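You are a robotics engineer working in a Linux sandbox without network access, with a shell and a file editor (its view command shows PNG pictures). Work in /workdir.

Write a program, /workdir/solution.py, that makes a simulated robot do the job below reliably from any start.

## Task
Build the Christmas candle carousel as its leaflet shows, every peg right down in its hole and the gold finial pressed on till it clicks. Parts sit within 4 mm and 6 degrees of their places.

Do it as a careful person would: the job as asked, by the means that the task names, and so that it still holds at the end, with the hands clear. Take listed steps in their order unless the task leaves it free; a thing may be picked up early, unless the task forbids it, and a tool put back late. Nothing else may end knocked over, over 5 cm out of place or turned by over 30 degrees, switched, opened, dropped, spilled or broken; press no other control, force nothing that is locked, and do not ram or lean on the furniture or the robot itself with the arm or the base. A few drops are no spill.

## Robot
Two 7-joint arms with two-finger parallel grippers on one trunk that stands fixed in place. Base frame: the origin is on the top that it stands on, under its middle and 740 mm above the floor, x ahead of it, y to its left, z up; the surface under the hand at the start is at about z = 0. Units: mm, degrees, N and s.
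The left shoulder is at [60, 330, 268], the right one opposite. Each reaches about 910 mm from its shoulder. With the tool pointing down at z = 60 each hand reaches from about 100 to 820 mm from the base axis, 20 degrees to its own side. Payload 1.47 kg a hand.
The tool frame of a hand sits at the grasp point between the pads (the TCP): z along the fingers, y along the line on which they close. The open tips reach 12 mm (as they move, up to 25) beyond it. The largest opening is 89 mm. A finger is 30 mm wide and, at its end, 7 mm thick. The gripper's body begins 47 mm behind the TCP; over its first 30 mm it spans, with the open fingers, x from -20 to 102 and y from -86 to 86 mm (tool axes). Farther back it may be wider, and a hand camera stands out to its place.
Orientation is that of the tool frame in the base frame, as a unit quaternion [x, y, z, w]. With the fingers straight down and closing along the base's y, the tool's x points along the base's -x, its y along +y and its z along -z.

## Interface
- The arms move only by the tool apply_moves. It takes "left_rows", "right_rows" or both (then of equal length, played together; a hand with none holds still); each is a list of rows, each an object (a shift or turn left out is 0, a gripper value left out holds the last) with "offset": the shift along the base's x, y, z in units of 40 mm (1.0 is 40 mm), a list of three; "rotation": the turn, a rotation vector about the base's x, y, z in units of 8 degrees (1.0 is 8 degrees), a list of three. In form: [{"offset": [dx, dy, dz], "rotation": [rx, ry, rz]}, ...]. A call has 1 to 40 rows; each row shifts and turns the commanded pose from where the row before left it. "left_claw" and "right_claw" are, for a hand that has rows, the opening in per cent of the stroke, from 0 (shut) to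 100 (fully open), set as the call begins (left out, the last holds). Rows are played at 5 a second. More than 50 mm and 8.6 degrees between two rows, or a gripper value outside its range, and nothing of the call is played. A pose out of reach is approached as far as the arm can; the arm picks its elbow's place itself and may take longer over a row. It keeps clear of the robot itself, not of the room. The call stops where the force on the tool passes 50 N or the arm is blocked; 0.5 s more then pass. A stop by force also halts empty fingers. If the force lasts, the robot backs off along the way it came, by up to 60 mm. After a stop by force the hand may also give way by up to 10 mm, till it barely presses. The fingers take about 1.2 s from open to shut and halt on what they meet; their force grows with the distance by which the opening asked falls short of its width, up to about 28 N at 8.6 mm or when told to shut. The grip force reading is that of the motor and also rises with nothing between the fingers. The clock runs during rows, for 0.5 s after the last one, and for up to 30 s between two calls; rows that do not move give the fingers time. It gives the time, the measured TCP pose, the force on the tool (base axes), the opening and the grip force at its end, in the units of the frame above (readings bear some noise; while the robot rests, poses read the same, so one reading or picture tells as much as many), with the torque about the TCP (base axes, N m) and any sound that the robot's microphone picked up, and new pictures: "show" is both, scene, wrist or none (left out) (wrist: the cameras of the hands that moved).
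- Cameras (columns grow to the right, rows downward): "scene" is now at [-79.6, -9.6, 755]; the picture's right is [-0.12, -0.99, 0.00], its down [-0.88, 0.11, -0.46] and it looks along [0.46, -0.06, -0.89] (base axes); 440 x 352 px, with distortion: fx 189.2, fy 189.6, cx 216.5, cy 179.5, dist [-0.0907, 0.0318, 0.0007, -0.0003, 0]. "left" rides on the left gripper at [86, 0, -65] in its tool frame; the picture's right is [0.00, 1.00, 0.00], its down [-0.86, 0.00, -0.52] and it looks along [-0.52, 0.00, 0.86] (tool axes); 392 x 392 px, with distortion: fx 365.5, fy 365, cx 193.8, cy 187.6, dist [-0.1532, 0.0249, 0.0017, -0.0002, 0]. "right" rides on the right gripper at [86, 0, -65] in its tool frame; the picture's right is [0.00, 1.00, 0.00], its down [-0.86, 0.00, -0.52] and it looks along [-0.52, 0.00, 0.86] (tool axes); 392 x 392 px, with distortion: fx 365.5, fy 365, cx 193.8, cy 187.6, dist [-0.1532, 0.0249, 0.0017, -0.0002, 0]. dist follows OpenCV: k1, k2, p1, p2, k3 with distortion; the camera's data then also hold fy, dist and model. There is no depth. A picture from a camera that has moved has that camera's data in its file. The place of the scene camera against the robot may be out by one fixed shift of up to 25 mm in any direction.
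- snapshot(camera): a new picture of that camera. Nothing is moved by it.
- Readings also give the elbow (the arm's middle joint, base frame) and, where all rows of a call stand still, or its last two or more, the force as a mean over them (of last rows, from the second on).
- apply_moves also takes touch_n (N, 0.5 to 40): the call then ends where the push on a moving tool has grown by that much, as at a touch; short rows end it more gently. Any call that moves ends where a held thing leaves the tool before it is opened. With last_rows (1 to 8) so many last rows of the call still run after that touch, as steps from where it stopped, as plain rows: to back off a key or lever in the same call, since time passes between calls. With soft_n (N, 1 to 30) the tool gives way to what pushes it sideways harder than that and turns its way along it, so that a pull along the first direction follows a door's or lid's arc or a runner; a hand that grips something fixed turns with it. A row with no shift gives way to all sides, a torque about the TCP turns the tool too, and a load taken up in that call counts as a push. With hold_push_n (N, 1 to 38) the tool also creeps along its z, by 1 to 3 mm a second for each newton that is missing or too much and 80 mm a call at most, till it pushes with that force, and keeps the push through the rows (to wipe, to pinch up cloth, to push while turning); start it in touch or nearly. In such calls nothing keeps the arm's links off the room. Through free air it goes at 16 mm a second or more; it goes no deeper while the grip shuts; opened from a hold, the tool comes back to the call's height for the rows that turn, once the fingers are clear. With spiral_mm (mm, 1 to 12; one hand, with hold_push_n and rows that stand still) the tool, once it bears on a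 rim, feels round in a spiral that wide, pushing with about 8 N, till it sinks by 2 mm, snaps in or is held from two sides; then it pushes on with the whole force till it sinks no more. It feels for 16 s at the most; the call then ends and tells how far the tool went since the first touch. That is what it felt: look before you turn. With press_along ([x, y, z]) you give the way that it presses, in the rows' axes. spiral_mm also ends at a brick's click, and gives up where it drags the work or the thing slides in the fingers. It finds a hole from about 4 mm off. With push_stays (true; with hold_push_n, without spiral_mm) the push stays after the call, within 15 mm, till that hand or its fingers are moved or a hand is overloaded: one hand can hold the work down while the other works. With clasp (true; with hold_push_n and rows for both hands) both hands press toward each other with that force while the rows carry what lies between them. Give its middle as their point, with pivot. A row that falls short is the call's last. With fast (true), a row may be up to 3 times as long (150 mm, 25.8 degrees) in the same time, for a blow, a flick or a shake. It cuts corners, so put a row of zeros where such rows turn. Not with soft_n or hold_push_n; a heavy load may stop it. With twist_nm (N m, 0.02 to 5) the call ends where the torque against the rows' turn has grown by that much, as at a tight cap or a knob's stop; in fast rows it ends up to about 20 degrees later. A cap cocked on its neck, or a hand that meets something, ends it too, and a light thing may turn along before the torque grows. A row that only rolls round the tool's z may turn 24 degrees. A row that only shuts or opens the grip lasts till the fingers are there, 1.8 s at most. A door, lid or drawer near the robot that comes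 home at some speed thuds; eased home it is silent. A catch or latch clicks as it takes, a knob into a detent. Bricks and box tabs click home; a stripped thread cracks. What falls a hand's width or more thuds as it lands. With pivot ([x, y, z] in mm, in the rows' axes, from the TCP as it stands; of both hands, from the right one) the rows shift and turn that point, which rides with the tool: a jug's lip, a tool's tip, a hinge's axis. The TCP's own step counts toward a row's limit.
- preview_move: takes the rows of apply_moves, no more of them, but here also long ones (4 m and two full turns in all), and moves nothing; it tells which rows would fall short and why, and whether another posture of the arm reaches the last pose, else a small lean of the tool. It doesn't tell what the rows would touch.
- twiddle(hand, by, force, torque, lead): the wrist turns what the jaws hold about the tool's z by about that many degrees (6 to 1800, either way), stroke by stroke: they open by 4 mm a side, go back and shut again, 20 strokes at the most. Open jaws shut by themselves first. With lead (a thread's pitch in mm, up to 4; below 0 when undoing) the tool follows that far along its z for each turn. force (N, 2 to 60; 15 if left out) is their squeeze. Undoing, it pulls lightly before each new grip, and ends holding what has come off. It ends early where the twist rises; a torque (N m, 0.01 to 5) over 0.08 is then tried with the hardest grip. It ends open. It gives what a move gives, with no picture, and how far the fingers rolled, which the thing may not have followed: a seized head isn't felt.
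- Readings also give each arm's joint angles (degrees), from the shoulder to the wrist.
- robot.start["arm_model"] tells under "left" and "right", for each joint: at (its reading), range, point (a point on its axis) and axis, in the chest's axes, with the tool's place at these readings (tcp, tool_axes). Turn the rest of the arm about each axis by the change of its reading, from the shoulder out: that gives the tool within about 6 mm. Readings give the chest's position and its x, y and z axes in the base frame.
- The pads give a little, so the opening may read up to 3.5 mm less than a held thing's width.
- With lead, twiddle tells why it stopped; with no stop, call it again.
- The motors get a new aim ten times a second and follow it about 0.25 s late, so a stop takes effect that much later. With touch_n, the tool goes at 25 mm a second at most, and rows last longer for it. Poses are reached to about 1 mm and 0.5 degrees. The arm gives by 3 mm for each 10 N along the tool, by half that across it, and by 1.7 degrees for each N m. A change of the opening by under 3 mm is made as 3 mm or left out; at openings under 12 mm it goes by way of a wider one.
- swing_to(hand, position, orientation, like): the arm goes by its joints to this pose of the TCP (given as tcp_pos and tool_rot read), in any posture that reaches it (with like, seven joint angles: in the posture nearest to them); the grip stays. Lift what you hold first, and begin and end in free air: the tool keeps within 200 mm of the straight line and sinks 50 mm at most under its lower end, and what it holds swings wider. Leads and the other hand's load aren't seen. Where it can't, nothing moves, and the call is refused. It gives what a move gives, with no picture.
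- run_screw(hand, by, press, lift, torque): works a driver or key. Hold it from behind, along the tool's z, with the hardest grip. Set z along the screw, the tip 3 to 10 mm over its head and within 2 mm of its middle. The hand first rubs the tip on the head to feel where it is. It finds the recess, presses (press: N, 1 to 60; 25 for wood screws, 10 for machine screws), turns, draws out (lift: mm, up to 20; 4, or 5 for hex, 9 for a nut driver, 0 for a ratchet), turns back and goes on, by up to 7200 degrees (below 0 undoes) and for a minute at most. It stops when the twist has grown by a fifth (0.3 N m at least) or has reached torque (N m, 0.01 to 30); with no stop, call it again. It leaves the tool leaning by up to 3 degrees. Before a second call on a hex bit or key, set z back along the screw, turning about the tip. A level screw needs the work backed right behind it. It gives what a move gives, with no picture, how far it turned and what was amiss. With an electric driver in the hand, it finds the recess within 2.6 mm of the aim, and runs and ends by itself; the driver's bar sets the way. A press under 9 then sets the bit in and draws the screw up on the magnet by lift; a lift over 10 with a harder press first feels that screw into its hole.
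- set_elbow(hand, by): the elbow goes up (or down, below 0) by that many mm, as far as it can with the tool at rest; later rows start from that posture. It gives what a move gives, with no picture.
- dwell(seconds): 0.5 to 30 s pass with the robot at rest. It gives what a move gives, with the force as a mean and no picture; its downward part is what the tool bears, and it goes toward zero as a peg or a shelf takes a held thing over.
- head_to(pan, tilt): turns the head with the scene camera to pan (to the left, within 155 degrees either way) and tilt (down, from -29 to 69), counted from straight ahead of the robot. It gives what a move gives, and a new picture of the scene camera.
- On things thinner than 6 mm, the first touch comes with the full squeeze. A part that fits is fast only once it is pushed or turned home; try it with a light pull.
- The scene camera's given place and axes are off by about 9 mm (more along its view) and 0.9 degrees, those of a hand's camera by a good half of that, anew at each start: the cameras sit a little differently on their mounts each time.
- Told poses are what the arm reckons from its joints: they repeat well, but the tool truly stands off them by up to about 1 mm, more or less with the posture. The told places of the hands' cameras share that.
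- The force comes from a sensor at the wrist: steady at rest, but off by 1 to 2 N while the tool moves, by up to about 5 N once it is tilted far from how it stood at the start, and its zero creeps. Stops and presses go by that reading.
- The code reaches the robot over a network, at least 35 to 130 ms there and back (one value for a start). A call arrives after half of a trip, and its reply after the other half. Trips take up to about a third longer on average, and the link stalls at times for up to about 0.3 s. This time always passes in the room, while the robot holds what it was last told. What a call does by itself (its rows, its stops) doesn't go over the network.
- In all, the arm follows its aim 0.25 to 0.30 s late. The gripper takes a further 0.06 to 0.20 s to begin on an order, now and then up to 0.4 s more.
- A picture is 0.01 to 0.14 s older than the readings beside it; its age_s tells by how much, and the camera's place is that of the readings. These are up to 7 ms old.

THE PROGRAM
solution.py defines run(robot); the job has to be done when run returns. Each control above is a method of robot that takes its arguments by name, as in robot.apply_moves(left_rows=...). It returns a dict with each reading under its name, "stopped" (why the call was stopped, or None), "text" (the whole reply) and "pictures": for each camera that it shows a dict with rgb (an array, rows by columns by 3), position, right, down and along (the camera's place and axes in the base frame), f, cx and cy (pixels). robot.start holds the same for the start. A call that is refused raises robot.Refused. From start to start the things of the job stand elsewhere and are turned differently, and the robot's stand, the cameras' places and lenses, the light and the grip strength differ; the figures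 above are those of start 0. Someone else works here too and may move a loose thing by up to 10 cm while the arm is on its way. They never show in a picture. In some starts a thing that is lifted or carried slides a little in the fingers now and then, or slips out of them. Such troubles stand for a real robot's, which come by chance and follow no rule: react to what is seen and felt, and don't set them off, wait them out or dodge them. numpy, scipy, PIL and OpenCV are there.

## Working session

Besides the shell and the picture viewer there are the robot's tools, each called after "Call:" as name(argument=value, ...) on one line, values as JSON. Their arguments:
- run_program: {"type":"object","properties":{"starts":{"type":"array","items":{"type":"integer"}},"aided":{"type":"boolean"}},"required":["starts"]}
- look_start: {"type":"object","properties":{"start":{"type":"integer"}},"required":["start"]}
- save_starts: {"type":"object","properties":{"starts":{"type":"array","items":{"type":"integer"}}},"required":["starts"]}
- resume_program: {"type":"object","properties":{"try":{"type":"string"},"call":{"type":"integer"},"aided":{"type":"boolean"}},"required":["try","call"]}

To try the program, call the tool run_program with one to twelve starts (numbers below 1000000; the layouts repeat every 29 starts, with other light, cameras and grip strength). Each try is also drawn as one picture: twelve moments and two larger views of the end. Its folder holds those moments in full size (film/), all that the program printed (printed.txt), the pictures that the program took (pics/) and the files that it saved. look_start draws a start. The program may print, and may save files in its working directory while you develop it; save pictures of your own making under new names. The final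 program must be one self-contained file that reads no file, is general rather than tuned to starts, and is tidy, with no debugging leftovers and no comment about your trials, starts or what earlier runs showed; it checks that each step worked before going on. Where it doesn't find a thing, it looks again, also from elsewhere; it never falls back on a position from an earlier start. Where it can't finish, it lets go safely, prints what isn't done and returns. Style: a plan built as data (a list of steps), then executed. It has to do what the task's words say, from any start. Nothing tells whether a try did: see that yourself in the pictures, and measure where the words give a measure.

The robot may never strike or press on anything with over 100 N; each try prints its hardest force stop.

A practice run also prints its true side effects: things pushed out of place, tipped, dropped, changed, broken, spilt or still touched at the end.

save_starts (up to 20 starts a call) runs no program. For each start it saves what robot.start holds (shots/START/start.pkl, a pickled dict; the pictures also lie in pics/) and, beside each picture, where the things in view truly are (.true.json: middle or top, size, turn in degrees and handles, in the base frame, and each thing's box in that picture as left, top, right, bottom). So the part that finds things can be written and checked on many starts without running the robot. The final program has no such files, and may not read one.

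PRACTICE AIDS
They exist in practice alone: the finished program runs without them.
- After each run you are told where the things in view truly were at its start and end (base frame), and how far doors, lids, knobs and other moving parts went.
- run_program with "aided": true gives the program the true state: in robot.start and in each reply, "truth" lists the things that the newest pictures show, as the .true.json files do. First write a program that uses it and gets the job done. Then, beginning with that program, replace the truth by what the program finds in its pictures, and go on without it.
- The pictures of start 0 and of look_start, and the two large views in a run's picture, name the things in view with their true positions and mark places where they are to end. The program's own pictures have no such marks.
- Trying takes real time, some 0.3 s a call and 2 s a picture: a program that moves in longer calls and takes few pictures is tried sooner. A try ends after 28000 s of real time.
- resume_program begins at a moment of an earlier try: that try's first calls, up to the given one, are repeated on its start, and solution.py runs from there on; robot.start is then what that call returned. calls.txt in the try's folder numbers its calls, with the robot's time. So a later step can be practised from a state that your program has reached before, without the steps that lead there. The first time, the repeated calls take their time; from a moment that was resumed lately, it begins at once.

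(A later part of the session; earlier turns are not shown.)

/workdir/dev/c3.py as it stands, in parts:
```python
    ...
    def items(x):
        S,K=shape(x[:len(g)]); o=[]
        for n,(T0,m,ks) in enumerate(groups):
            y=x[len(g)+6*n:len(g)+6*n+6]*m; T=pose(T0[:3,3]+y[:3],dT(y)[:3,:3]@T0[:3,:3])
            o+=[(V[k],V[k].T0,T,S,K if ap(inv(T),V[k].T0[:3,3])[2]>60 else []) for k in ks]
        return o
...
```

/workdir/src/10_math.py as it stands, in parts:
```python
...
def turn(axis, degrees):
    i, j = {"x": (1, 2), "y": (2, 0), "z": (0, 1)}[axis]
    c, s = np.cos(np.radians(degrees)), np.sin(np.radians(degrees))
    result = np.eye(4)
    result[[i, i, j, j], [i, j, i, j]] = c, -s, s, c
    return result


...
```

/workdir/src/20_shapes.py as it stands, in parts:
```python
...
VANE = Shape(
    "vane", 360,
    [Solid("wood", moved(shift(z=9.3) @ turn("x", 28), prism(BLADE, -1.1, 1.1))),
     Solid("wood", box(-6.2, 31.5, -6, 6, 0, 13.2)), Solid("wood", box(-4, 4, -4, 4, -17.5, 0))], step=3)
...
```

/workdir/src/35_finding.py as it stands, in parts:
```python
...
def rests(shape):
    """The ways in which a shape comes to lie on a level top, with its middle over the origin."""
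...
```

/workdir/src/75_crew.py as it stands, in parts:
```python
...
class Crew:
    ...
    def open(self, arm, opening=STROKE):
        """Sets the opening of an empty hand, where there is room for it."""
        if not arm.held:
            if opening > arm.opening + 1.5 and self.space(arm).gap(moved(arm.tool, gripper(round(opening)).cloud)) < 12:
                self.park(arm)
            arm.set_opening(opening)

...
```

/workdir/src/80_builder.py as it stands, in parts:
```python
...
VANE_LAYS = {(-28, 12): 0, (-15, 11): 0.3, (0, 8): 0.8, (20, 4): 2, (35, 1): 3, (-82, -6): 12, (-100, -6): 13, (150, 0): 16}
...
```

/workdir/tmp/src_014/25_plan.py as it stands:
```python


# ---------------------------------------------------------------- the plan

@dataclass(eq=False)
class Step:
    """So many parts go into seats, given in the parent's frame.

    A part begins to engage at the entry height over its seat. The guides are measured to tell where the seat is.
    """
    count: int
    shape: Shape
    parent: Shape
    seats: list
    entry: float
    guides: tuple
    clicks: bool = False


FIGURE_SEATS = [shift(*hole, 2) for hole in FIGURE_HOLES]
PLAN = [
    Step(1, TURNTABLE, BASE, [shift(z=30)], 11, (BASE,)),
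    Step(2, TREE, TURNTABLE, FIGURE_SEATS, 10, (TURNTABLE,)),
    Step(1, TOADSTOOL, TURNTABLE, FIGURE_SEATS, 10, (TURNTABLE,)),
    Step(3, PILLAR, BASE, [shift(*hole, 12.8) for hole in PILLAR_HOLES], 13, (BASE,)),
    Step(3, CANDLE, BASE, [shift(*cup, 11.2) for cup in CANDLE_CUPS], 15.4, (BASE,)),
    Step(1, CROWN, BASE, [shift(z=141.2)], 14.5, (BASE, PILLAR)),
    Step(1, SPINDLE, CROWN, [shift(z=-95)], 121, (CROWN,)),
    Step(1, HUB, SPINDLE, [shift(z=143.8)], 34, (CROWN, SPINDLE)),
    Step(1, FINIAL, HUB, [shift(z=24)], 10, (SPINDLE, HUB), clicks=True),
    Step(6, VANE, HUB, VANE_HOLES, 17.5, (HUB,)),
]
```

```bash
cd /workdir && wc -l src/*.py && cat mk.sh && ls runs | tail -20
```

```text
   100 src/10_math.py
   268 src/20_shapes.py
    70 src/25_plan.py
   260 src/30_vision.py
   204 src/35_finding.py
   216 src/40_bench.py
   105 src/50_chain.py
   162 src/60_arm.py
   163 src/65_space.py
   172 src/70_grasps.py
   198 src/75_crew.py
   122 src/78_seating.py
   358 src/80_builder.py
  2398 total
## Run 014
Press from above works (snap at 14-25 N); 'held thing left the tool' stop after it is benign. resume_program replay is slow (25 min) and NOT faithful (dev/mkres.py builds a resumed solution).
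Once in ~130 insertions the scene jumped at first contact (crown: pillar out, candle thrown, base moved 4 mm) -> need audit + repair.
Controller refused ("would meet the robot's body") with my own-arm gaps at 18 (wrist balls) / 30 (hand).
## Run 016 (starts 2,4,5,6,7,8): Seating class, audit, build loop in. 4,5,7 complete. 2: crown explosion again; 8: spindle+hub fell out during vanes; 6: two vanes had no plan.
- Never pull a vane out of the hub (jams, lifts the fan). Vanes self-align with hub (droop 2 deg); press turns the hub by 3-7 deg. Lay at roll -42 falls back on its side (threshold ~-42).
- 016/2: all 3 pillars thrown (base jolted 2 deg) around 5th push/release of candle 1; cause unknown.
#!/bin/bash
# ./mk.sh [dev extras...]
cd /workdir; cat src/*.py "$@" > solution.py; python3 -m py_compile solution.py && wc -l solution.py
011_start3
011_start4
012_start3
013_start1
013_start2
013_start3
013_start4
014_start0
014_start1
014_start2
014_start3
014_start4
014_start5
015_start1
016_start2
016_start4
016_start5
016_start6
016_start7
016_start8
```

```bash
cd /workdir && cat src/80_builder.py
```

```text
# ---------------------------------------------------------------- building

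PATIENCE = 16
# Roll and pitch in which a vane may be laid down, with a cost. From the cheap ones it comes to rest with its peg down.
VANE_LAYS = {(-28, 12): 0, (-15, 11): 0.3, (0, 8): 0.8, (20, 4): 2, (35, 1): 3, (-82, -6): 12, (-100, -6): 13, (150, 0): 16}
# Nearly shut, the fingers straddle the finial's spike and bear on its ball.
PRESS_OPENING = 8.0
PRESS_TOOLS = np.array([turn("z", spin) @ shift(z=36 + fingertip(PRESS_OPENING)) @ DOWN for spin in range(0, 360, 30)])


class Builder:
    """Carries out the steps of a plan."""

    def __init__(self, robot, plan):
        self.plan, self.bench = plan, Bench()
        self.crew = Crew(robot, self.bench)
        self.troubles = (Trouble, robot.Refused)
        self.actions = {Clear: self.clear, Insert: self.add_part, Press: self.press_home, Turn: self.line_up}
        self.inspected, self.clicked, self.passed, self.goes = {}, set(), set(), Counter()
        self.surveys = self.pushes = 0
        self.at_carousel = self.finished = False

    def left_of(self, step):
        if isinstance(step, Insert):
            return step.count - len(self.bench.built(step.shape))
        if isinstance(step, Press):
            return self.clicked.isdisjoint(self.bench.built(step.shape))
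        return step not in self.passed

    def build(self):
        """Works till the carousel has been seen complete, or till many goes in a row have added nothing to it."""
        chore, fewest, idle = self.crew.rise, np.inf, 0
        while not self.finished and idle < PATIENCE:
            try:
                chore()
                chore, idle = self.proceed, idle + 1
            except self.troubles as trouble:
                print(trouble)
                chore, idle = self.recover, idle + (chore == self.recover)
            left = sum(self.left_of(step) for step in self.plan)
            if left < fewest:
                fewest, idle = left, 0
                for arm in self.crew.arms:
                    arm.tried.clear()

    def proceed(self):
        """Goes on with the first step that isn't done. Clearing and lining up don't hold up the rest for long."""
        steps = [step for step in self.plan
                 if self.left_of(step) and not (isinstance(step, (Clear, Turn)) and self.goes[step] >= 6)]
        if not self.crew.surveyed:
            self.crew.first_survey()
        elif steps:
            self.advance(steps[0])
        else:
            self.finished = self.audit()

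    def advance(self, step):
        """Does the next thing that the step needs, once nothing else is in a hand or lies loose on the carousel."""
        wanted = step.shape if isinstance(step, Insert) else None
        strays = [thing for thing in self.crew.held or self.bench.strays() if thing.shape is not wanted]
        self.goes[step] += 1
        if strays:
            self.put_aside(strays[0])
        else:
            self.actions[type(step)](step)

    def clear(self, step):
        base, = self.bench.of(BASE)
        room, parts = Thing(envelope(step.radius), base.pose), self.bench.of(*(one.shape for one in INSERTS))
        spaces = [self.crew.space(arm, parts, [REST], [room]) for arm in self.crew.arms]
        for thing in self.bench.loose(*step.shapes):
            if norm(thing.centre - base.centre) < 300 and not any(can_take(space, thing, 50) for space in spaces):
                self.make_sure_of(thing)
                transfer = self.choose(thing, self.free_places(thing), 20 + HOVER, True)
                if transfer:
                    self.take(transfer, 20 + HOVER)
                    return self.lay_down(transfer)
        self.passed.add(step)

    def add_part(self, step):
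        """Takes a part and seats it, or lays it down so that it can be taken better."""
        for thing in self.crew.held or self.parts(step.shape):
            self.make_sure_of(thing)
            parent, = self.bench.built(step.parent)
            seats = [(0, parent.pose @ seat @ turn("z", spin))
                     for seat in self.bench.free_seats(step) for spin in range(0, 360, step.shape.period or 15)]
            direct = self.choose(thing, seats, step.entry + HOVER, False)
            stuck = self.crew.held and self.pushes >= 2
            relay = self.choose(thing, self.free_places(thing), 10 + HOVER, True) if stuck or not direct else None
            if relay:
                self.take(relay, step.entry + HOVER)
                return self.lay_down(relay)
            if direct:
                self.take(direct, step.entry + HOVER)
                return self.seat(direct, step)
        if self.crew.held:
            return self.put_aside(thing)
        self.relocate(thing)
        raise Trouble(f"no hand can take the {thing.shape.name} anywhere")

    def recover(self):
        """Brings the hands into free air, looks for what has been dropped, and checks what may have been jolted."""
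        dropped = [arm.lost for arm in self.crew.arms if arm.lost]
        for thing in dropped:
            self.bench.write_off(thing)
        for arm in self.crew.arms:
            arm.lost = None
            with suppress(*self.troubles):
                self.crew.withdraw(arm)
        for thing in dropped:
            self.relocate(thing)
        if self.at_carousel:
            self.at_carousel = False
            self.audit()

    def leave(self):
        """Lays down what is still in a hand, and takes the arms to their rests."""
        for _ in range(3):
            with suppress(*self.troubles):
                for arm in self.crew.arms:
                    self.crew.withdraw(arm)
                for thing in self.crew.held:
                    self.put_aside(thing)
                return self.crew.park(*self.crew.arms)

    # ------------------------------------------------------------ choosing

    def parts(self, shape):
        """The loose parts of a shape. First come those that lie on something, then those that stand in a holder."""
        if not self.bench.loose(shape):
            self.look_again()
        if not self.bench.loose(shape):
            raise Trouble(f"no {shape.name} is to be seen")
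        return sorted(self.bench.loose(shape),
                      key=lambda one: -one.merit - (0.3 if one.home else 0.6 if one.cloud[:, 2].min() > 10 else 0))

    def make_sure_of(self, thing):
        """Has a close look at a part that lies or is in doubt, before a grasp is chosen for it."""
        doubtful = thing.merit < SURE or not thing.home and thing.pose[2, 2] < 0.99
        if doubtful and thing not in self.inspected and thing not in self.crew.held:
            there, self.inspected[thing] = self.crew.inspect(thing)
            if not there:
                self.relocate(thing)
                raise Trouble(f"the {thing.shape.name} wasn't where it had been")

    def choose(self, thing, goals, above, turning):
        """The best transfer of the thing to one of the goals, by the hand that holds it or else by either; or None."""
        best = None
        for arm in [one for one in self.crew.arms if one.held] or self.crew.arms:
            space = self.crew.space(arm, [thing], [REST])
            choice = [Grasp(inv(arm.grip), arm.opening, 0)] if arm.held else grasps(thing.shape, thing.pose[2, 2] < 0.8, turning)
            shorts = (0, 2.5, 5) if thing.shape in (TREE, TOADSTOOL) or arm.held else (0,)
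            best = best_transfer(space, thing, choice, goals, above, shorts, best.cost if best else np.inf) or best
        return best

    def free_spots(self, thing):
        """The three places on the mat with the most room for a thing. Tall things need a wider berth."""
        points = np.vstack([other.cloud for other in self.bench.obstacles + self.bench.reserved if other is not thing])
        spots = np.array([spot for spot in product(range(120, 520, 20), range(-520, 600, 20))
                          if -400 < spot[1] - self.bench.middle < 470], float)
        room = np.minimum(cKDTree(points[:, :2]).query(spots)[0], thing.shape.radius + 60)
        room += np.minimum(cKDTree(points[points[:, 2] > 70, :2]).query(spots)[0], 200) / 4
        room -= norm(spots - thing.centre[:2], axis=1) / 50
        for _ in range(3):
            yield spots[room.argmax()]
            room[norm(spots - spots[room.argmax()], axis=1) < 100] = -np.inf

    def free_places(self, thing, anyhow=False):
        """Poses on the mat in which the thing may be laid down, each after a cost for how well it can be taken again."""
        shape, goals = thing.shape, []
        spaces = [self.crew.space(arm, [thing], [REST], self.bench.reserved) for arm in self.crew.arms]
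        lays = [(3 * k, rest, rest) for k, rest in enumerate(rests(shape))]
        if shape is VANE:
            lays = [(cost, turn("x", roll), rests(VANE)[0]) for roll, cost in VANE_LAYS.items()]
        if anyhow:
            lays.append((25, pose(axes=thing.pose[:3, :3]), rests(shape)[-1]))
        for (rank, spot), yaw, (cost, attitude, rest) in product(enumerate(self.free_spots(thing)), range(0, 360, 30), lays):
            place, laid = shift(*spot) @ turn("z", yaw), shape.standing(attitude)
            resting = Thing(shape, place @ rest)
            if spaces[0].gap(resting.cloud) > 15:
                cost += rank + min(10, *(unhandiness(space, resting) for space in spaces))
                goals.append((cost, place @ shift(*-moved(laid, shape.centre)[:2]) @ laid))
        return goals

    # ------------------------------------------------------------ looking again

    def look_again(self):
        self.surveys += 1
        self.crew.survey((40, -40, 0)[self.surveys % 3])

    def relocate(self, thing):
        """Looks for a thing that isn't where it was, first round that place and then everywhere."""
        self.bench.forget(thing)
        self.bench.review(self.crew.look_round(thing.centre), self.crew.held, SURE)
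        if self.bench.missing(thing.shape):
            self.look_again()

    def find_anew(self, thing):
        """Looks how a thing has come to rest."""
        _, views = self.crew.inspect(thing)
        self.bench.forget(thing)
        before = self.bench.of(thing.shape)
        self.bench.search(thing.shape, views, SURE)
        self.inspected.update({new: views for new in self.bench.of(thing.shape) if new not in before})
        if self.bench.of(thing.shape) == before:
            self.relocate(thing)

    def audit(self):
        """Looks the carousel over, and looks for the parts that have fallen out of it. Tells whether none has."""
        base, = self.bench.of(BASE)
        views = self.crew.look_at_carousel()
        if not self.bench.register(self.bench.built(BASE, *ROTORS), views):
            self.bench.follow_base(base, self.crew.look_round(base.centre))
        fallen = self.bench.fallen(views)
        for part in fallen:
            self.bench.write_off(part)
        for part in fallen:
            if self.bench.missing(part.shape):
                self.relocate(part)
        for crown in self.bench.built(CROWN):
            if len(self.bench.built(PILLAR)) < 3 and not self.bench.riders(crown):
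                crown.home = None
        return not fallen

    # ------------------------------------------------------------ taking and laying down

    def take(self, transfer, lift):
        arm, thing = transfer.arm, transfer.thing
        if not arm.held:
            self.shut_on(transfer, lift)
            thing.home, arm.held, arm.grip, self.pushes = None, thing, inv(transfer.grasp.frame), 0
            arm.glide(shift(z=20) @ arm.tool, 4)
            arm.glide(shift(z=lift - 20) @ arm.tool, 15)

    def shut_on(self, transfer, lift):
        arm, thing, grasp = transfer.arm, transfer.thing, transfer.grasp
        tool, opening = thing.pose @ grasp.frame, min(STROKE, grasp.width + 2 * transfer.take_clearance)
        arm.tried.append(tool)
        self.crew.park(arm.other)
        self.crew.open(arm, opening)
        self.crew.go(arm, [tool @ shift(z=-BACK_OFF), tool, shift(z=lift) @ tool])
        self.last_look(arm, thing)
        tool = thing.pose @ grasp.frame
        arm.glide(tool @ shift(z=-BACK_OFF + 10), 10)
        touched = arm.glide(tool @ shift(z=-12), 5, touch_n=4) or arm.glide(tool, 3, touch_n=3)
        reached = not touched or apart(arm.tool, tool)[0] < 2.5
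        if touched:
            arm.glide(arm.tool @ shift(z=-1.6))
        if reached:
            arm.set_opening(0)
        if not reached or not -6 < arm.opening - grasp.width < 3:
            arm.set_opening(opening)
            arm.glide(tool @ shift(z=-BACK_OFF), 8)
            thing.merit = LIKELY
            raise Trouble(f"the fingers didn't {'shut on' if reached else 'get round'} the {thing.shape.name}")

    def last_look(self, arm, thing):
        """Measures a thing with the hand that is about to take it."""
        planned, view, earlier = thing.pose, arm.look(), self.inspected.pop(thing, [])
        if self.bench.in_sight(thing, [view]):
            if not self.crew.confirm(thing, [view]):
                self.relocate(thing)
                raise Trouble(f"the {thing.shape.name} wasn't where it had been")
            if max(apart(planned, thing.pose)) > 9:
                thing.merit = LIKELY
                raise Trouble(f"the {thing.shape.name} has shifted")
            if earlier:
                self.bench.align([thing], earlier)
                self.crew.confirm(thing, [view] + earlier)

    def lay_down(self, transfer):
        arm, thing = transfer.arm, transfer.thing
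        tool = transfer.goal @ inv(arm.grip)
        self.crew.go(arm, [shift(z=10 + HOVER) @ tool, tool, tool @ shift(z=-BACK_OFF)])
        if not arm.glide(shift(z=12) @ tool, 5, touch_n=4):
            arm.glide(shift(z=transfer.short) @ tool, 2, touch_n=1.5)
        arm.let_go(transfer.leave_clearance)
        arm.glide(arm.tool @ shift(z=-BACK_OFF), 6)
        self.find_anew(thing)

    def put_aside(self, thing):
        transfer = self.choose(thing, self.free_places(thing, anyhow=True), 10 + HOVER, True)
        if not transfer:
            raise Trouble(f"there is no way to lay the {thing.shape.name} aside")
        self.take(transfer, 10 + HOVER)
        self.lay_down(transfer)

    # ------------------------------------------------------------ work on the carousel

    def seat(self, transfer, step):
        seating, clicks = Seating(self.crew, transfer, step), transfer.arm.clicks
        if seating.approach():
            self.at_carousel, self.pushes = True, self.pushes + 1
            seating.insert()
            if transfer.arm.clicks > clicks:
                self.clicked.add(transfer.thing)
            seating.release()
            self.at_carousel = False

    def line_up(self, step):
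        """Takes hold of a part that sits in the one to be turned, and leads it round."""
        rotor, = self.bench.built(step.shape)
        if abs(self.bench.twist(rotor)) < step.within:
            return self.passed.add(step)
        transfers = [self.choose(handle, [(0, handle.pose)], 10, False) for handle in self.bench.built(*step.handles)]
        if not any(transfers):
            raise Trouble(f"no hand can get at the {rotor.shape.name}")
        transfer = min(filter(None, transfers), key=lambda one: one.cost)
        arm, self.at_carousel = transfer.arm, True
        self.shut_on(transfer, 10)
        try:
            for _ in range(3):
                if not self.bench.register([rotor], [arm.look()]) or abs(self.bench.twist(rotor)) < step.within / 2:
                    break
                arm.glide(rotor.pose @ turn("z", -self.bench.twist(rotor)) @ inv(rotor.pose) @ arm.tool, 1.5, touch_n=4)
        finally:
            arm.let_go(transfer.take_clearance)
        arm.glide(arm.tool @ shift(z=-BACK_OFF), 6)
        self.at_carousel = not self.bench.register([rotor], [arm.look()])
        if self.at_carousel:
            raise Trouble(f"the {rotor.shape.name} isn't as it was")

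    def press_home(self, step):
        """Presses a part that sits on its seat down from above, till it clicks."""
        part, = self.bench.built(step.shape)
        ways = [(awkwardness(arm, tool, PRESS_OPENING) + apart(arm.tool, tool)[1] / 180, arm, tool)
                for arm in self.crew.arms for tool in part.pose @ PRESS_TOOLS]
        for _, arm, tool in sorted(ways, key=lambda way: way[0]):
            stops = [shift(z=BACK_OFF) @ tool, tool]
            if self.crew.space(arm, [part], [REST]).postures(stops):
                break
        else:
            raise Trouble(f"no hand can get over the {part.shape.name}")
        arm.tried.append(tool)
        self.crew.open(arm, PRESS_OPENING)
        self.crew.go(arm, stops)
        self.bench.refit(part, [arm.look()], (1.5, 1.5, 0.3, 0.3, 0.3, 0.01))
        tool = pose((part.pose @ PRESS_TOOLS[0])[:3, 3], tool[:3, :3])
        arm.glide(shift(z=18) @ tool, 8)
        arm.settle(shift(z=15) @ tool, 0.6)
        arm.glide(shift(z=-4) @ tool, 2, touch_n=3)
        self.at_carousel = True
        if apart(arm.tool, tool)[0] < 5 and arm.press(41):
            self.clicked.add(part)
        arm.glide(stops[0], 6)
        if part not in self.clicked:
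            raise Trouble(f"the {part.shape.name} didn't click")
        self.at_carousel = False


def run(robot):
    builder = Builder(robot, PLAN)
    builder.build()
    builder.leave()
    undone = [str(step) for step in PLAN if builder.left_of(step)] + ["the last check"] * (not builder.finished)
    print("not done: " + ", ".join(undone) if undone else "the carousel is built")
```

```bash
cd /workdir && python3 - <<'E'
p='src/80_builder.py'
s=open(p).read()
s=s.replace('''lays = [(cost, turn("x", roll), rests(VANE)[0]) for roll, cost in VANE_LAYS.items()]''','''lays = [(cost, turn("y", pitch) @ turn("x", roll), rests(VANE)[0]) for (roll, pitch), cost in VANE_LAYS.items()]''')
open(p,'w').write(s)
E
./mk.sh dev/trace.py; cat src/25_plan.py src/40_bench.py; cat dev/t13.py
```

```text
2502 solution.py


# ---------------------------------------------------------------- the plan

@dataclass(eq=False)
class Clear:
    """Parts that the carousel would hem in, once it is that wide, are laid farther off."""
    shapes: tuple
    radius: float

    def __str__(self):
        return "clearing the ground round the base"


@dataclass(eq=False)
class Insert:
    """So many parts go into seats, given in the parent's frame.

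    A part begins to engage at the entry height over its seat. The guides are measured to tell where the seat is.
    """
    count: int
    shape: Shape
    parent: Shape
    seats: list
    entry: float
    guides: tuple

    def __str__(self):
        return f"setting {self.count} x {self.shape.name} on the {self.parent.name}"


@dataclass(eq=False)
class Press:
    """The part is pressed down till it clicks."""
    shape: Shape

    def __str__(self):
        return f"pressing the {self.shape.name} home"


@dataclass(eq=False)
class Turn:
    """A part that turns freely is turned, by a part that sits in it, till it is that well in line with the base."""
    shape: Shape
    handles: tuple
    within: float

    def __str__(self):
        return f"lining up the {self.shape.name}"


FIGURE_SEATS = [shift(*hole, 2) for hole in FIGURE_HOLES]
PLAN = [
    Insert(1, TURNTABLE, BASE, [shift(z=30)], entry=11, guides=(BASE,)),
    Insert(2, TREE, TURNTABLE, FIGURE_SEATS, entry=10, guides=(TURNTABLE,)),
    Insert(1, TOADSTOOL, TURNTABLE, FIGURE_SEATS, entry=10, guides=(TURNTABLE,)),
    Turn(TURNTABLE, handles=(TOADSTOOL, TREE), within=2.5),
    Clear((HUB, FINIAL), radius=95),
    Clear((VANE,), radius=125),
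    Insert(3, PILLAR, BASE, [shift(*hole, 12.8) for hole in PILLAR_HOLES], entry=13, guides=(BASE,)),
    Insert(3, CANDLE, BASE, [shift(*cup, 11.2) for cup in CANDLE_CUPS], entry=15.4, guides=(BASE,)),
    Insert(1, CROWN, BASE, [shift(z=141.2)], entry=14.5, guides=(BASE, PILLAR)),
    Insert(1, SPINDLE, CROWN, [shift(z=-95)], entry=121, guides=(CROWN,)),
    Insert(1, HUB, SPINDLE, [shift(z=143.8)], entry=34, guides=(CROWN, SPINDLE)),
    Insert(1, FINIAL, HUB, [shift(z=24)], entry=10, guides=(SPINDLE, HUB)),
    Press(FINIAL),
    Insert(6, VANE, HUB, VANE_HOLES, entry=17.5, guides=(HUB,)),
    Turn(HUB, handles=(FINIAL,), within=1.5),
]
INSERTS = [step for step in PLAN if isinstance(step, Insert)]


# ---------------------------------------------------------------- what stands where

# How many there are of each, with those first that help to tell the later ones.
INVENTORY = {BASE: 1, STAND: 1, RACK: 1, LEAFLET: 1, TURNTABLE: 1, CROWN: 1, HUB: 1, TOADSTOOL: 1, TREE: 2, FINIAL: 1,
             VANE: 6, PILLAR: 3, CANDLE: 3, SPINDLE: 1}
# How far a part may shift and turn in its seat.
PLAY = {BASE: (3, 3, 0.2, 0.1, 0.1, 1.5), TURNTABLE: (1.5, 1.5, 0.3, 0.3, 0.3, 5), CROWN: (1.5, 1.5, 0.4, 0.3, 0.3, 1),
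        SPINDLE: (0.5, 0.5, 0.5, 0.3, 0.3, 0.01), HUB: (1.3, 1.3, 0.5, 1, 1, 5), PILLAR: (0.7, 0.7, 0.3, 1, 1, 0.01)}
ANY_PLAY = (1.5, 1.5, 3, 3, 3, 3)
ROTORS = (TURNTABLE, HUB)
VANE_DROOP = shift(z=0.6) @ turn("y", 2)


def holes_for(shape, holder):
    """The poses in which a shape goes into the holder."""
    holes = [seat for step in INSERTS if (step.shape, step.parent) == (shape, holder.shape) for seat in step.seats]
    return [holder.pose @ hole for hole in holes or STORED[shape][1]]


def in_its_hole(thing):
    """The pose in which the thing sits straight and right down in its hole. What turns freely keeps its turn."""
    hole = min(holes_for(thing.shape, thing.home), key=lambda one: apart(one, thing.pose)[0])
    if thing.shape in ROTORS:
        return hole @ turn("z", bearing((inv(hole) @ thing.pose)[:, 0]))
    if (thing.shape, thing.home.shape) == (VANE, HUB):
        return hole @ VANE_DROOP
    return nearest_twin(thing.shape, hole, thing.pose)


def at_rest(thing, heights):
    """The pose that is most like the thing's own, of those in which it rests at one of the heights."""
    up, lowest = thing.pose[2, :3], thing.cloud[:, 2].min()
    rest = min(rests(thing.shape), key=lambda one: norm(one[2, :3] - up) if thing.shape is VANE else abs(one[2, 2] - up[2]))
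    axis = 0 if thing.shape is VANE or rest[2, 2] > 0.99 else 2
    place = shift(*thing.centre[:2], min(heights, key=lambda height: abs(height - lowest)))
    return place @ turn("z", bearing(thing.pose[:, axis]) - bearing(rest[:, axis])) @ rest


class Bench:
    """The things on the mat, as far as the pictures have shown them."""

    def __init__(self):
        self.things, self.dropped = [], set()
        self.fixtures = [Thing(POST, np.eye(4))] + [Thing(COLUMN, shift(60, 330 * side)) for side in SIDE.values()]

    def of(self, *shapes):
        return [thing for shape in shapes for thing in self.things if thing.shape is shape]

    def missing(self, shape):
        return INVENTORY[shape] - len(self.of(shape))

    def riders(self, thing):
        """What sits in the thing, and what sits in that."""
        return [rider for one in self.things if one.home is thing for rider in (one, *self.riders(one))]

    def turning_with(self, thing):
        """What sits in a part that turns freely, and so shows how that is turned."""
        return self.riders(thing) if thing.shape in ROTORS else []

    def twist(self, rotor):
        """How far a part that turns freely is out of line with the base."""
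        base, = self.of(BASE)
        return wrap(bearing((inv(base.pose) @ rotor.pose)[:, 0]), rotor.shape.period)

    def built(self, *shapes):
        """The parts of these shapes that are in the carousel."""
        carousel = [part for base in self.of(BASE) for part in (base, *self.riders(base))]
        return [thing for thing in self.of(*shapes) if thing in carousel]

    def loose(self, *shapes):
        return [thing for thing in self.of(*shapes) if thing not in self.built(*shapes)]

    def strays(self):
        """The parts that lie loose on the carousel."""
        base, = self.of(BASE)
        return [thing for step in INSERTS for thing in self.loose(step.shape)
                if norm((thing.centre - base.centre)[:2]) < 100 and thing.centre[2] > base.deck]

    def free_seats(self, step):
        parent, = self.built(step.parent)
        taken = [inv(parent.pose) @ thing.pose for thing in self.things if thing.home is parent]
        return [seat for seat in step.seats if all(apart(seat, other)[0] > 9 for other in taken)]

    @property
    def middle(self):
        return self.of(BASE)[0].pose[1, 3] if self.of(BASE) else 0.0

    def on_mat(self, point):
        return -60 < point[0] < 700 and -560 < point[1] - self.middle < 620

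    @property
    def obstacles(self):
        fences = [shift(720 if self.of(LEAFLET) else 520), shift(300, self.middle - 640) @ turn("z", -90)]
        return self.things + self.fixtures + [Thing(BEYOND, fence) for fence in fences]

    @property
    def reserved(self):
        """The room that the whole carousel will take."""
        return [Thing(envelope(125), base.pose) for base in self.of(BASE)]

    def move(self, thing, frame):
        change = frame @ inv(thing.pose)
        for one in [thing] + self.riders(thing):
            one.pose = change @ one.pose

    def forget(self, thing):
        gone = [thing] + self.riders(thing)
        self.things = [one for one in self.things if one not in gone]

    def write_off(self, thing):
        """Forgets a thing that has fallen, so that it is looked for in odd places too."""
        self.dropped |= {one.shape for one in [thing] + self.riders(thing)}
        self.forget(thing)

    def in_sight(self, thing, views):
        """Whether enough of the thing would show in the views to miss it."""
        others = [other for other in self.things if other is not thing]
        points = thing.cloud[::1 + len(thing.shape.cloud) // 60]
        return any(view.shows(points, others).mean() > 0.45 for view in views)

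    def best_fit(self, thing, views, spread):
        """A copy of the thing, fitted to the views: as it would sit or lie by itself, or else within wider spreads."""
        spread, guesses = np.array(spread, float), []
        load = [Thing(one.shape, inv(thing.pose) @ in_its_hole(one)) for one in self.turning_with(thing)]
        others = [other for other in self.things if other not in (thing, *self.turning_with(thing))]
        if thing.home:
            tries = [(in_its_hole(thing), [spread])]
        else:
            heights = [0.0] + [top.deck for top in self.of(RACK, STAND, BASE, TURNTABLE) if top is not thing]
            tries = [(at_rest(thing, heights), [np.minimum(spread, (99, 99, 0.5, 1.5, 1.5, 99))]), (thing.pose, [spread])]

        def group(frame):
            return [Thing(thing.shape, frame)] + [Thing(one.shape, frame @ one.pose) for one in load]

        for frame, spreads in tries + [(thing.pose, [2.5 * spread, spread])]:
            hinge = frame if thing.home else pose(thing.centre)
            for allowed in spreads + [0.4 * spreads[-1]]:
                frame = correction(group(frame), views, allowed, others, hinge) @ frame
            guess, *carried = group(nearest_twin(thing.shape, frame, thing.pose))
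            guess.merit = likeness(guess, views, others + carried, 0.7) - 0.04 * bool(guesses)
            guesses.append(guess)
            if guess.merit > GOOD:
                break
        return max(guesses, key=lambda one: one.merit)

    def refit(self, thing, views, spread):
        """Moves the thing to where the views show it. Tells whether they do show it there."""
        guess = self.best_fit(thing, views, spread)
        if guess.merit > LIKELY:
            self.move(thing, guess.pose)
            thing.merit = guess.merit
            for one in self.turning_with(thing):
                one.pose = in_its_hole(one)
        return guess.merit > LIKELY

    def fallen(self, views):
        """The parts of the carousel that the views should show in their seats, and don't."""
        base, = self.of(BASE)
        return [part for part in self.riders(base)
                if self.in_sight(part, views) and likeness(part, views, self.things, 0.7) < LIKELY
                and self.best_fit(part, views, ANY_PLAY).merit < LIKELY]

    def nested(self, shape, views):
        """Fitted guesses at things of a shape that have dropped into a hole that is made for them."""
        holders = self.built(*(step.parent for step in INSERTS if step.shape is shape)) + self.of(*STORED.get(shape, ())[:1])
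        guesses = [Thing(shape, hole, holder) for holder in holders for hole in holes_for(shape, holder)]
        for guess in guesses:
            guess.pose = fitted(guess, views, (1, 1, 0.5, 1, 1, 2), self.things, guess.pose)
        return [guess for guess in guesses if likeness(guess, views, self.things) > GOOD]

    def search(self, shape, views, least=LIKELY):
        """Adds the missing things of a shape that the views show."""
        count, found = self.missing(shape), []
        if count and shape in (STAND, RACK):
            found = holder_with_contents(shape, views, self.things, self.on_mat)
        elif count:
            dropped = shape in self.dropped
            supports = self.of(RACK, STAND, BASE, TURNTABLE, CROWN) if dropped else self.of(RACK) * (shape is VANE)
            guesses = candidates(shape, views, self.things, 6 + 5 * count + 10 * dropped, self.on_mat, supports)
            found = best_of(guesses + (self.nested(shape, views) if dropped else []), views, self.things, count)
        self.things += [thing for thing in found if thing.merit > least]
        for base, pillar in product(self.of(BASE), found if shape is PILLAR else []):
            # Both ends look alike; a pillar that has toppled has its foot towards the base.
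            if pillar.pose[2, 2] < 0.8 and (pillar.centre - base.centre) @ pillar.pose[:3, 2] < 0:
                pillar.pose = pillar.pose @ shift(z=141.3) @ DOWN

    def review(self, views, held=(), least=LIKELY):
        """Drops the things that the views should show and don't, and looks for all that are missing."""
        for thing in [one for one in self.things if one.home is None and one not in held]:
            if self.in_sight(thing, views) and self.best_fit(thing, views, 0.5 * looseness(thing, 4)).merit < LIKELY:
                if thing.shape is BASE:
                    self.follow_base(thing, views)
                else:
                    self.forget(thing)
        for shape in INVENTORY:
            self.search(shape, views, least)

    def follow_base(self, base, views):
        """Finds the base anew, with all that is built on it."""
        others = [thing for thing in self.things if thing is not base and thing not in self.riders(base)]
        for found in best_of(candidates(BASE, views, others, 10, self.on_mat), views, others, 1):
            self.move(base, nearest_twin(BASE, found.pose, base.pose))

    def register(self, guides, views):
        """Fits the guides to the views, then each view to the guides. Tells whether the views show the guides."""
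        seen = [self.refit(guide, views, PLAY[guide.shape]) for guide in guides]
        self.align(guides, views)
        return any(seen)

    def align(self, things, views):
        """Corrects the told pose of each view a little, so that all agree on where the things are."""
        hinge = pose(np.mean([thing.centre for thing in things], axis=0))
        for view in views:
            view.told = inv(correction(things, [view], (1, 1, 1, 0.15, 0.15, 0.15), self.things, hinge)) @ view.told
from common import *
for name in sys.argv[1:]:
    R=Run(name); b=mkbuilder(R.states[0]); V=[R.view(n) for n,r in R.looks.items() if 'overview' in r['where'] and 'first' in r['where']]
    for t in b.bench.of(LEAFLET): b.bench.forget(t)
    b.bench.search(LEAFLET,V); out=[(desc(t.pose)[[0,1,3]].tolist(),round(float(t.merit),2)) for t in b.bench.of(LEAFLET)]
    b.make_sure_of=lambda t:out.append(('hemmed',t.shape.name,t.centre.round().tolist(),bool(t.home))); b.take=lambda *a:0
    def lay(tr): out.append((tr.arm.hand,round(float(tr.cost),1),desc(tr.goal).round().tolist())); tr.thing.pose=tr.goal; tr.thing.home=None; tr.thing.pose=at_rest(tr.thing,[0])
    b.lay_down=lay; t0=time.time()
    for s in PLAN[4:6]:
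        for k in range(4):
            if s not in b.passed: b.clear(s)
    print(name,round(time.time()-t0),*out)
```

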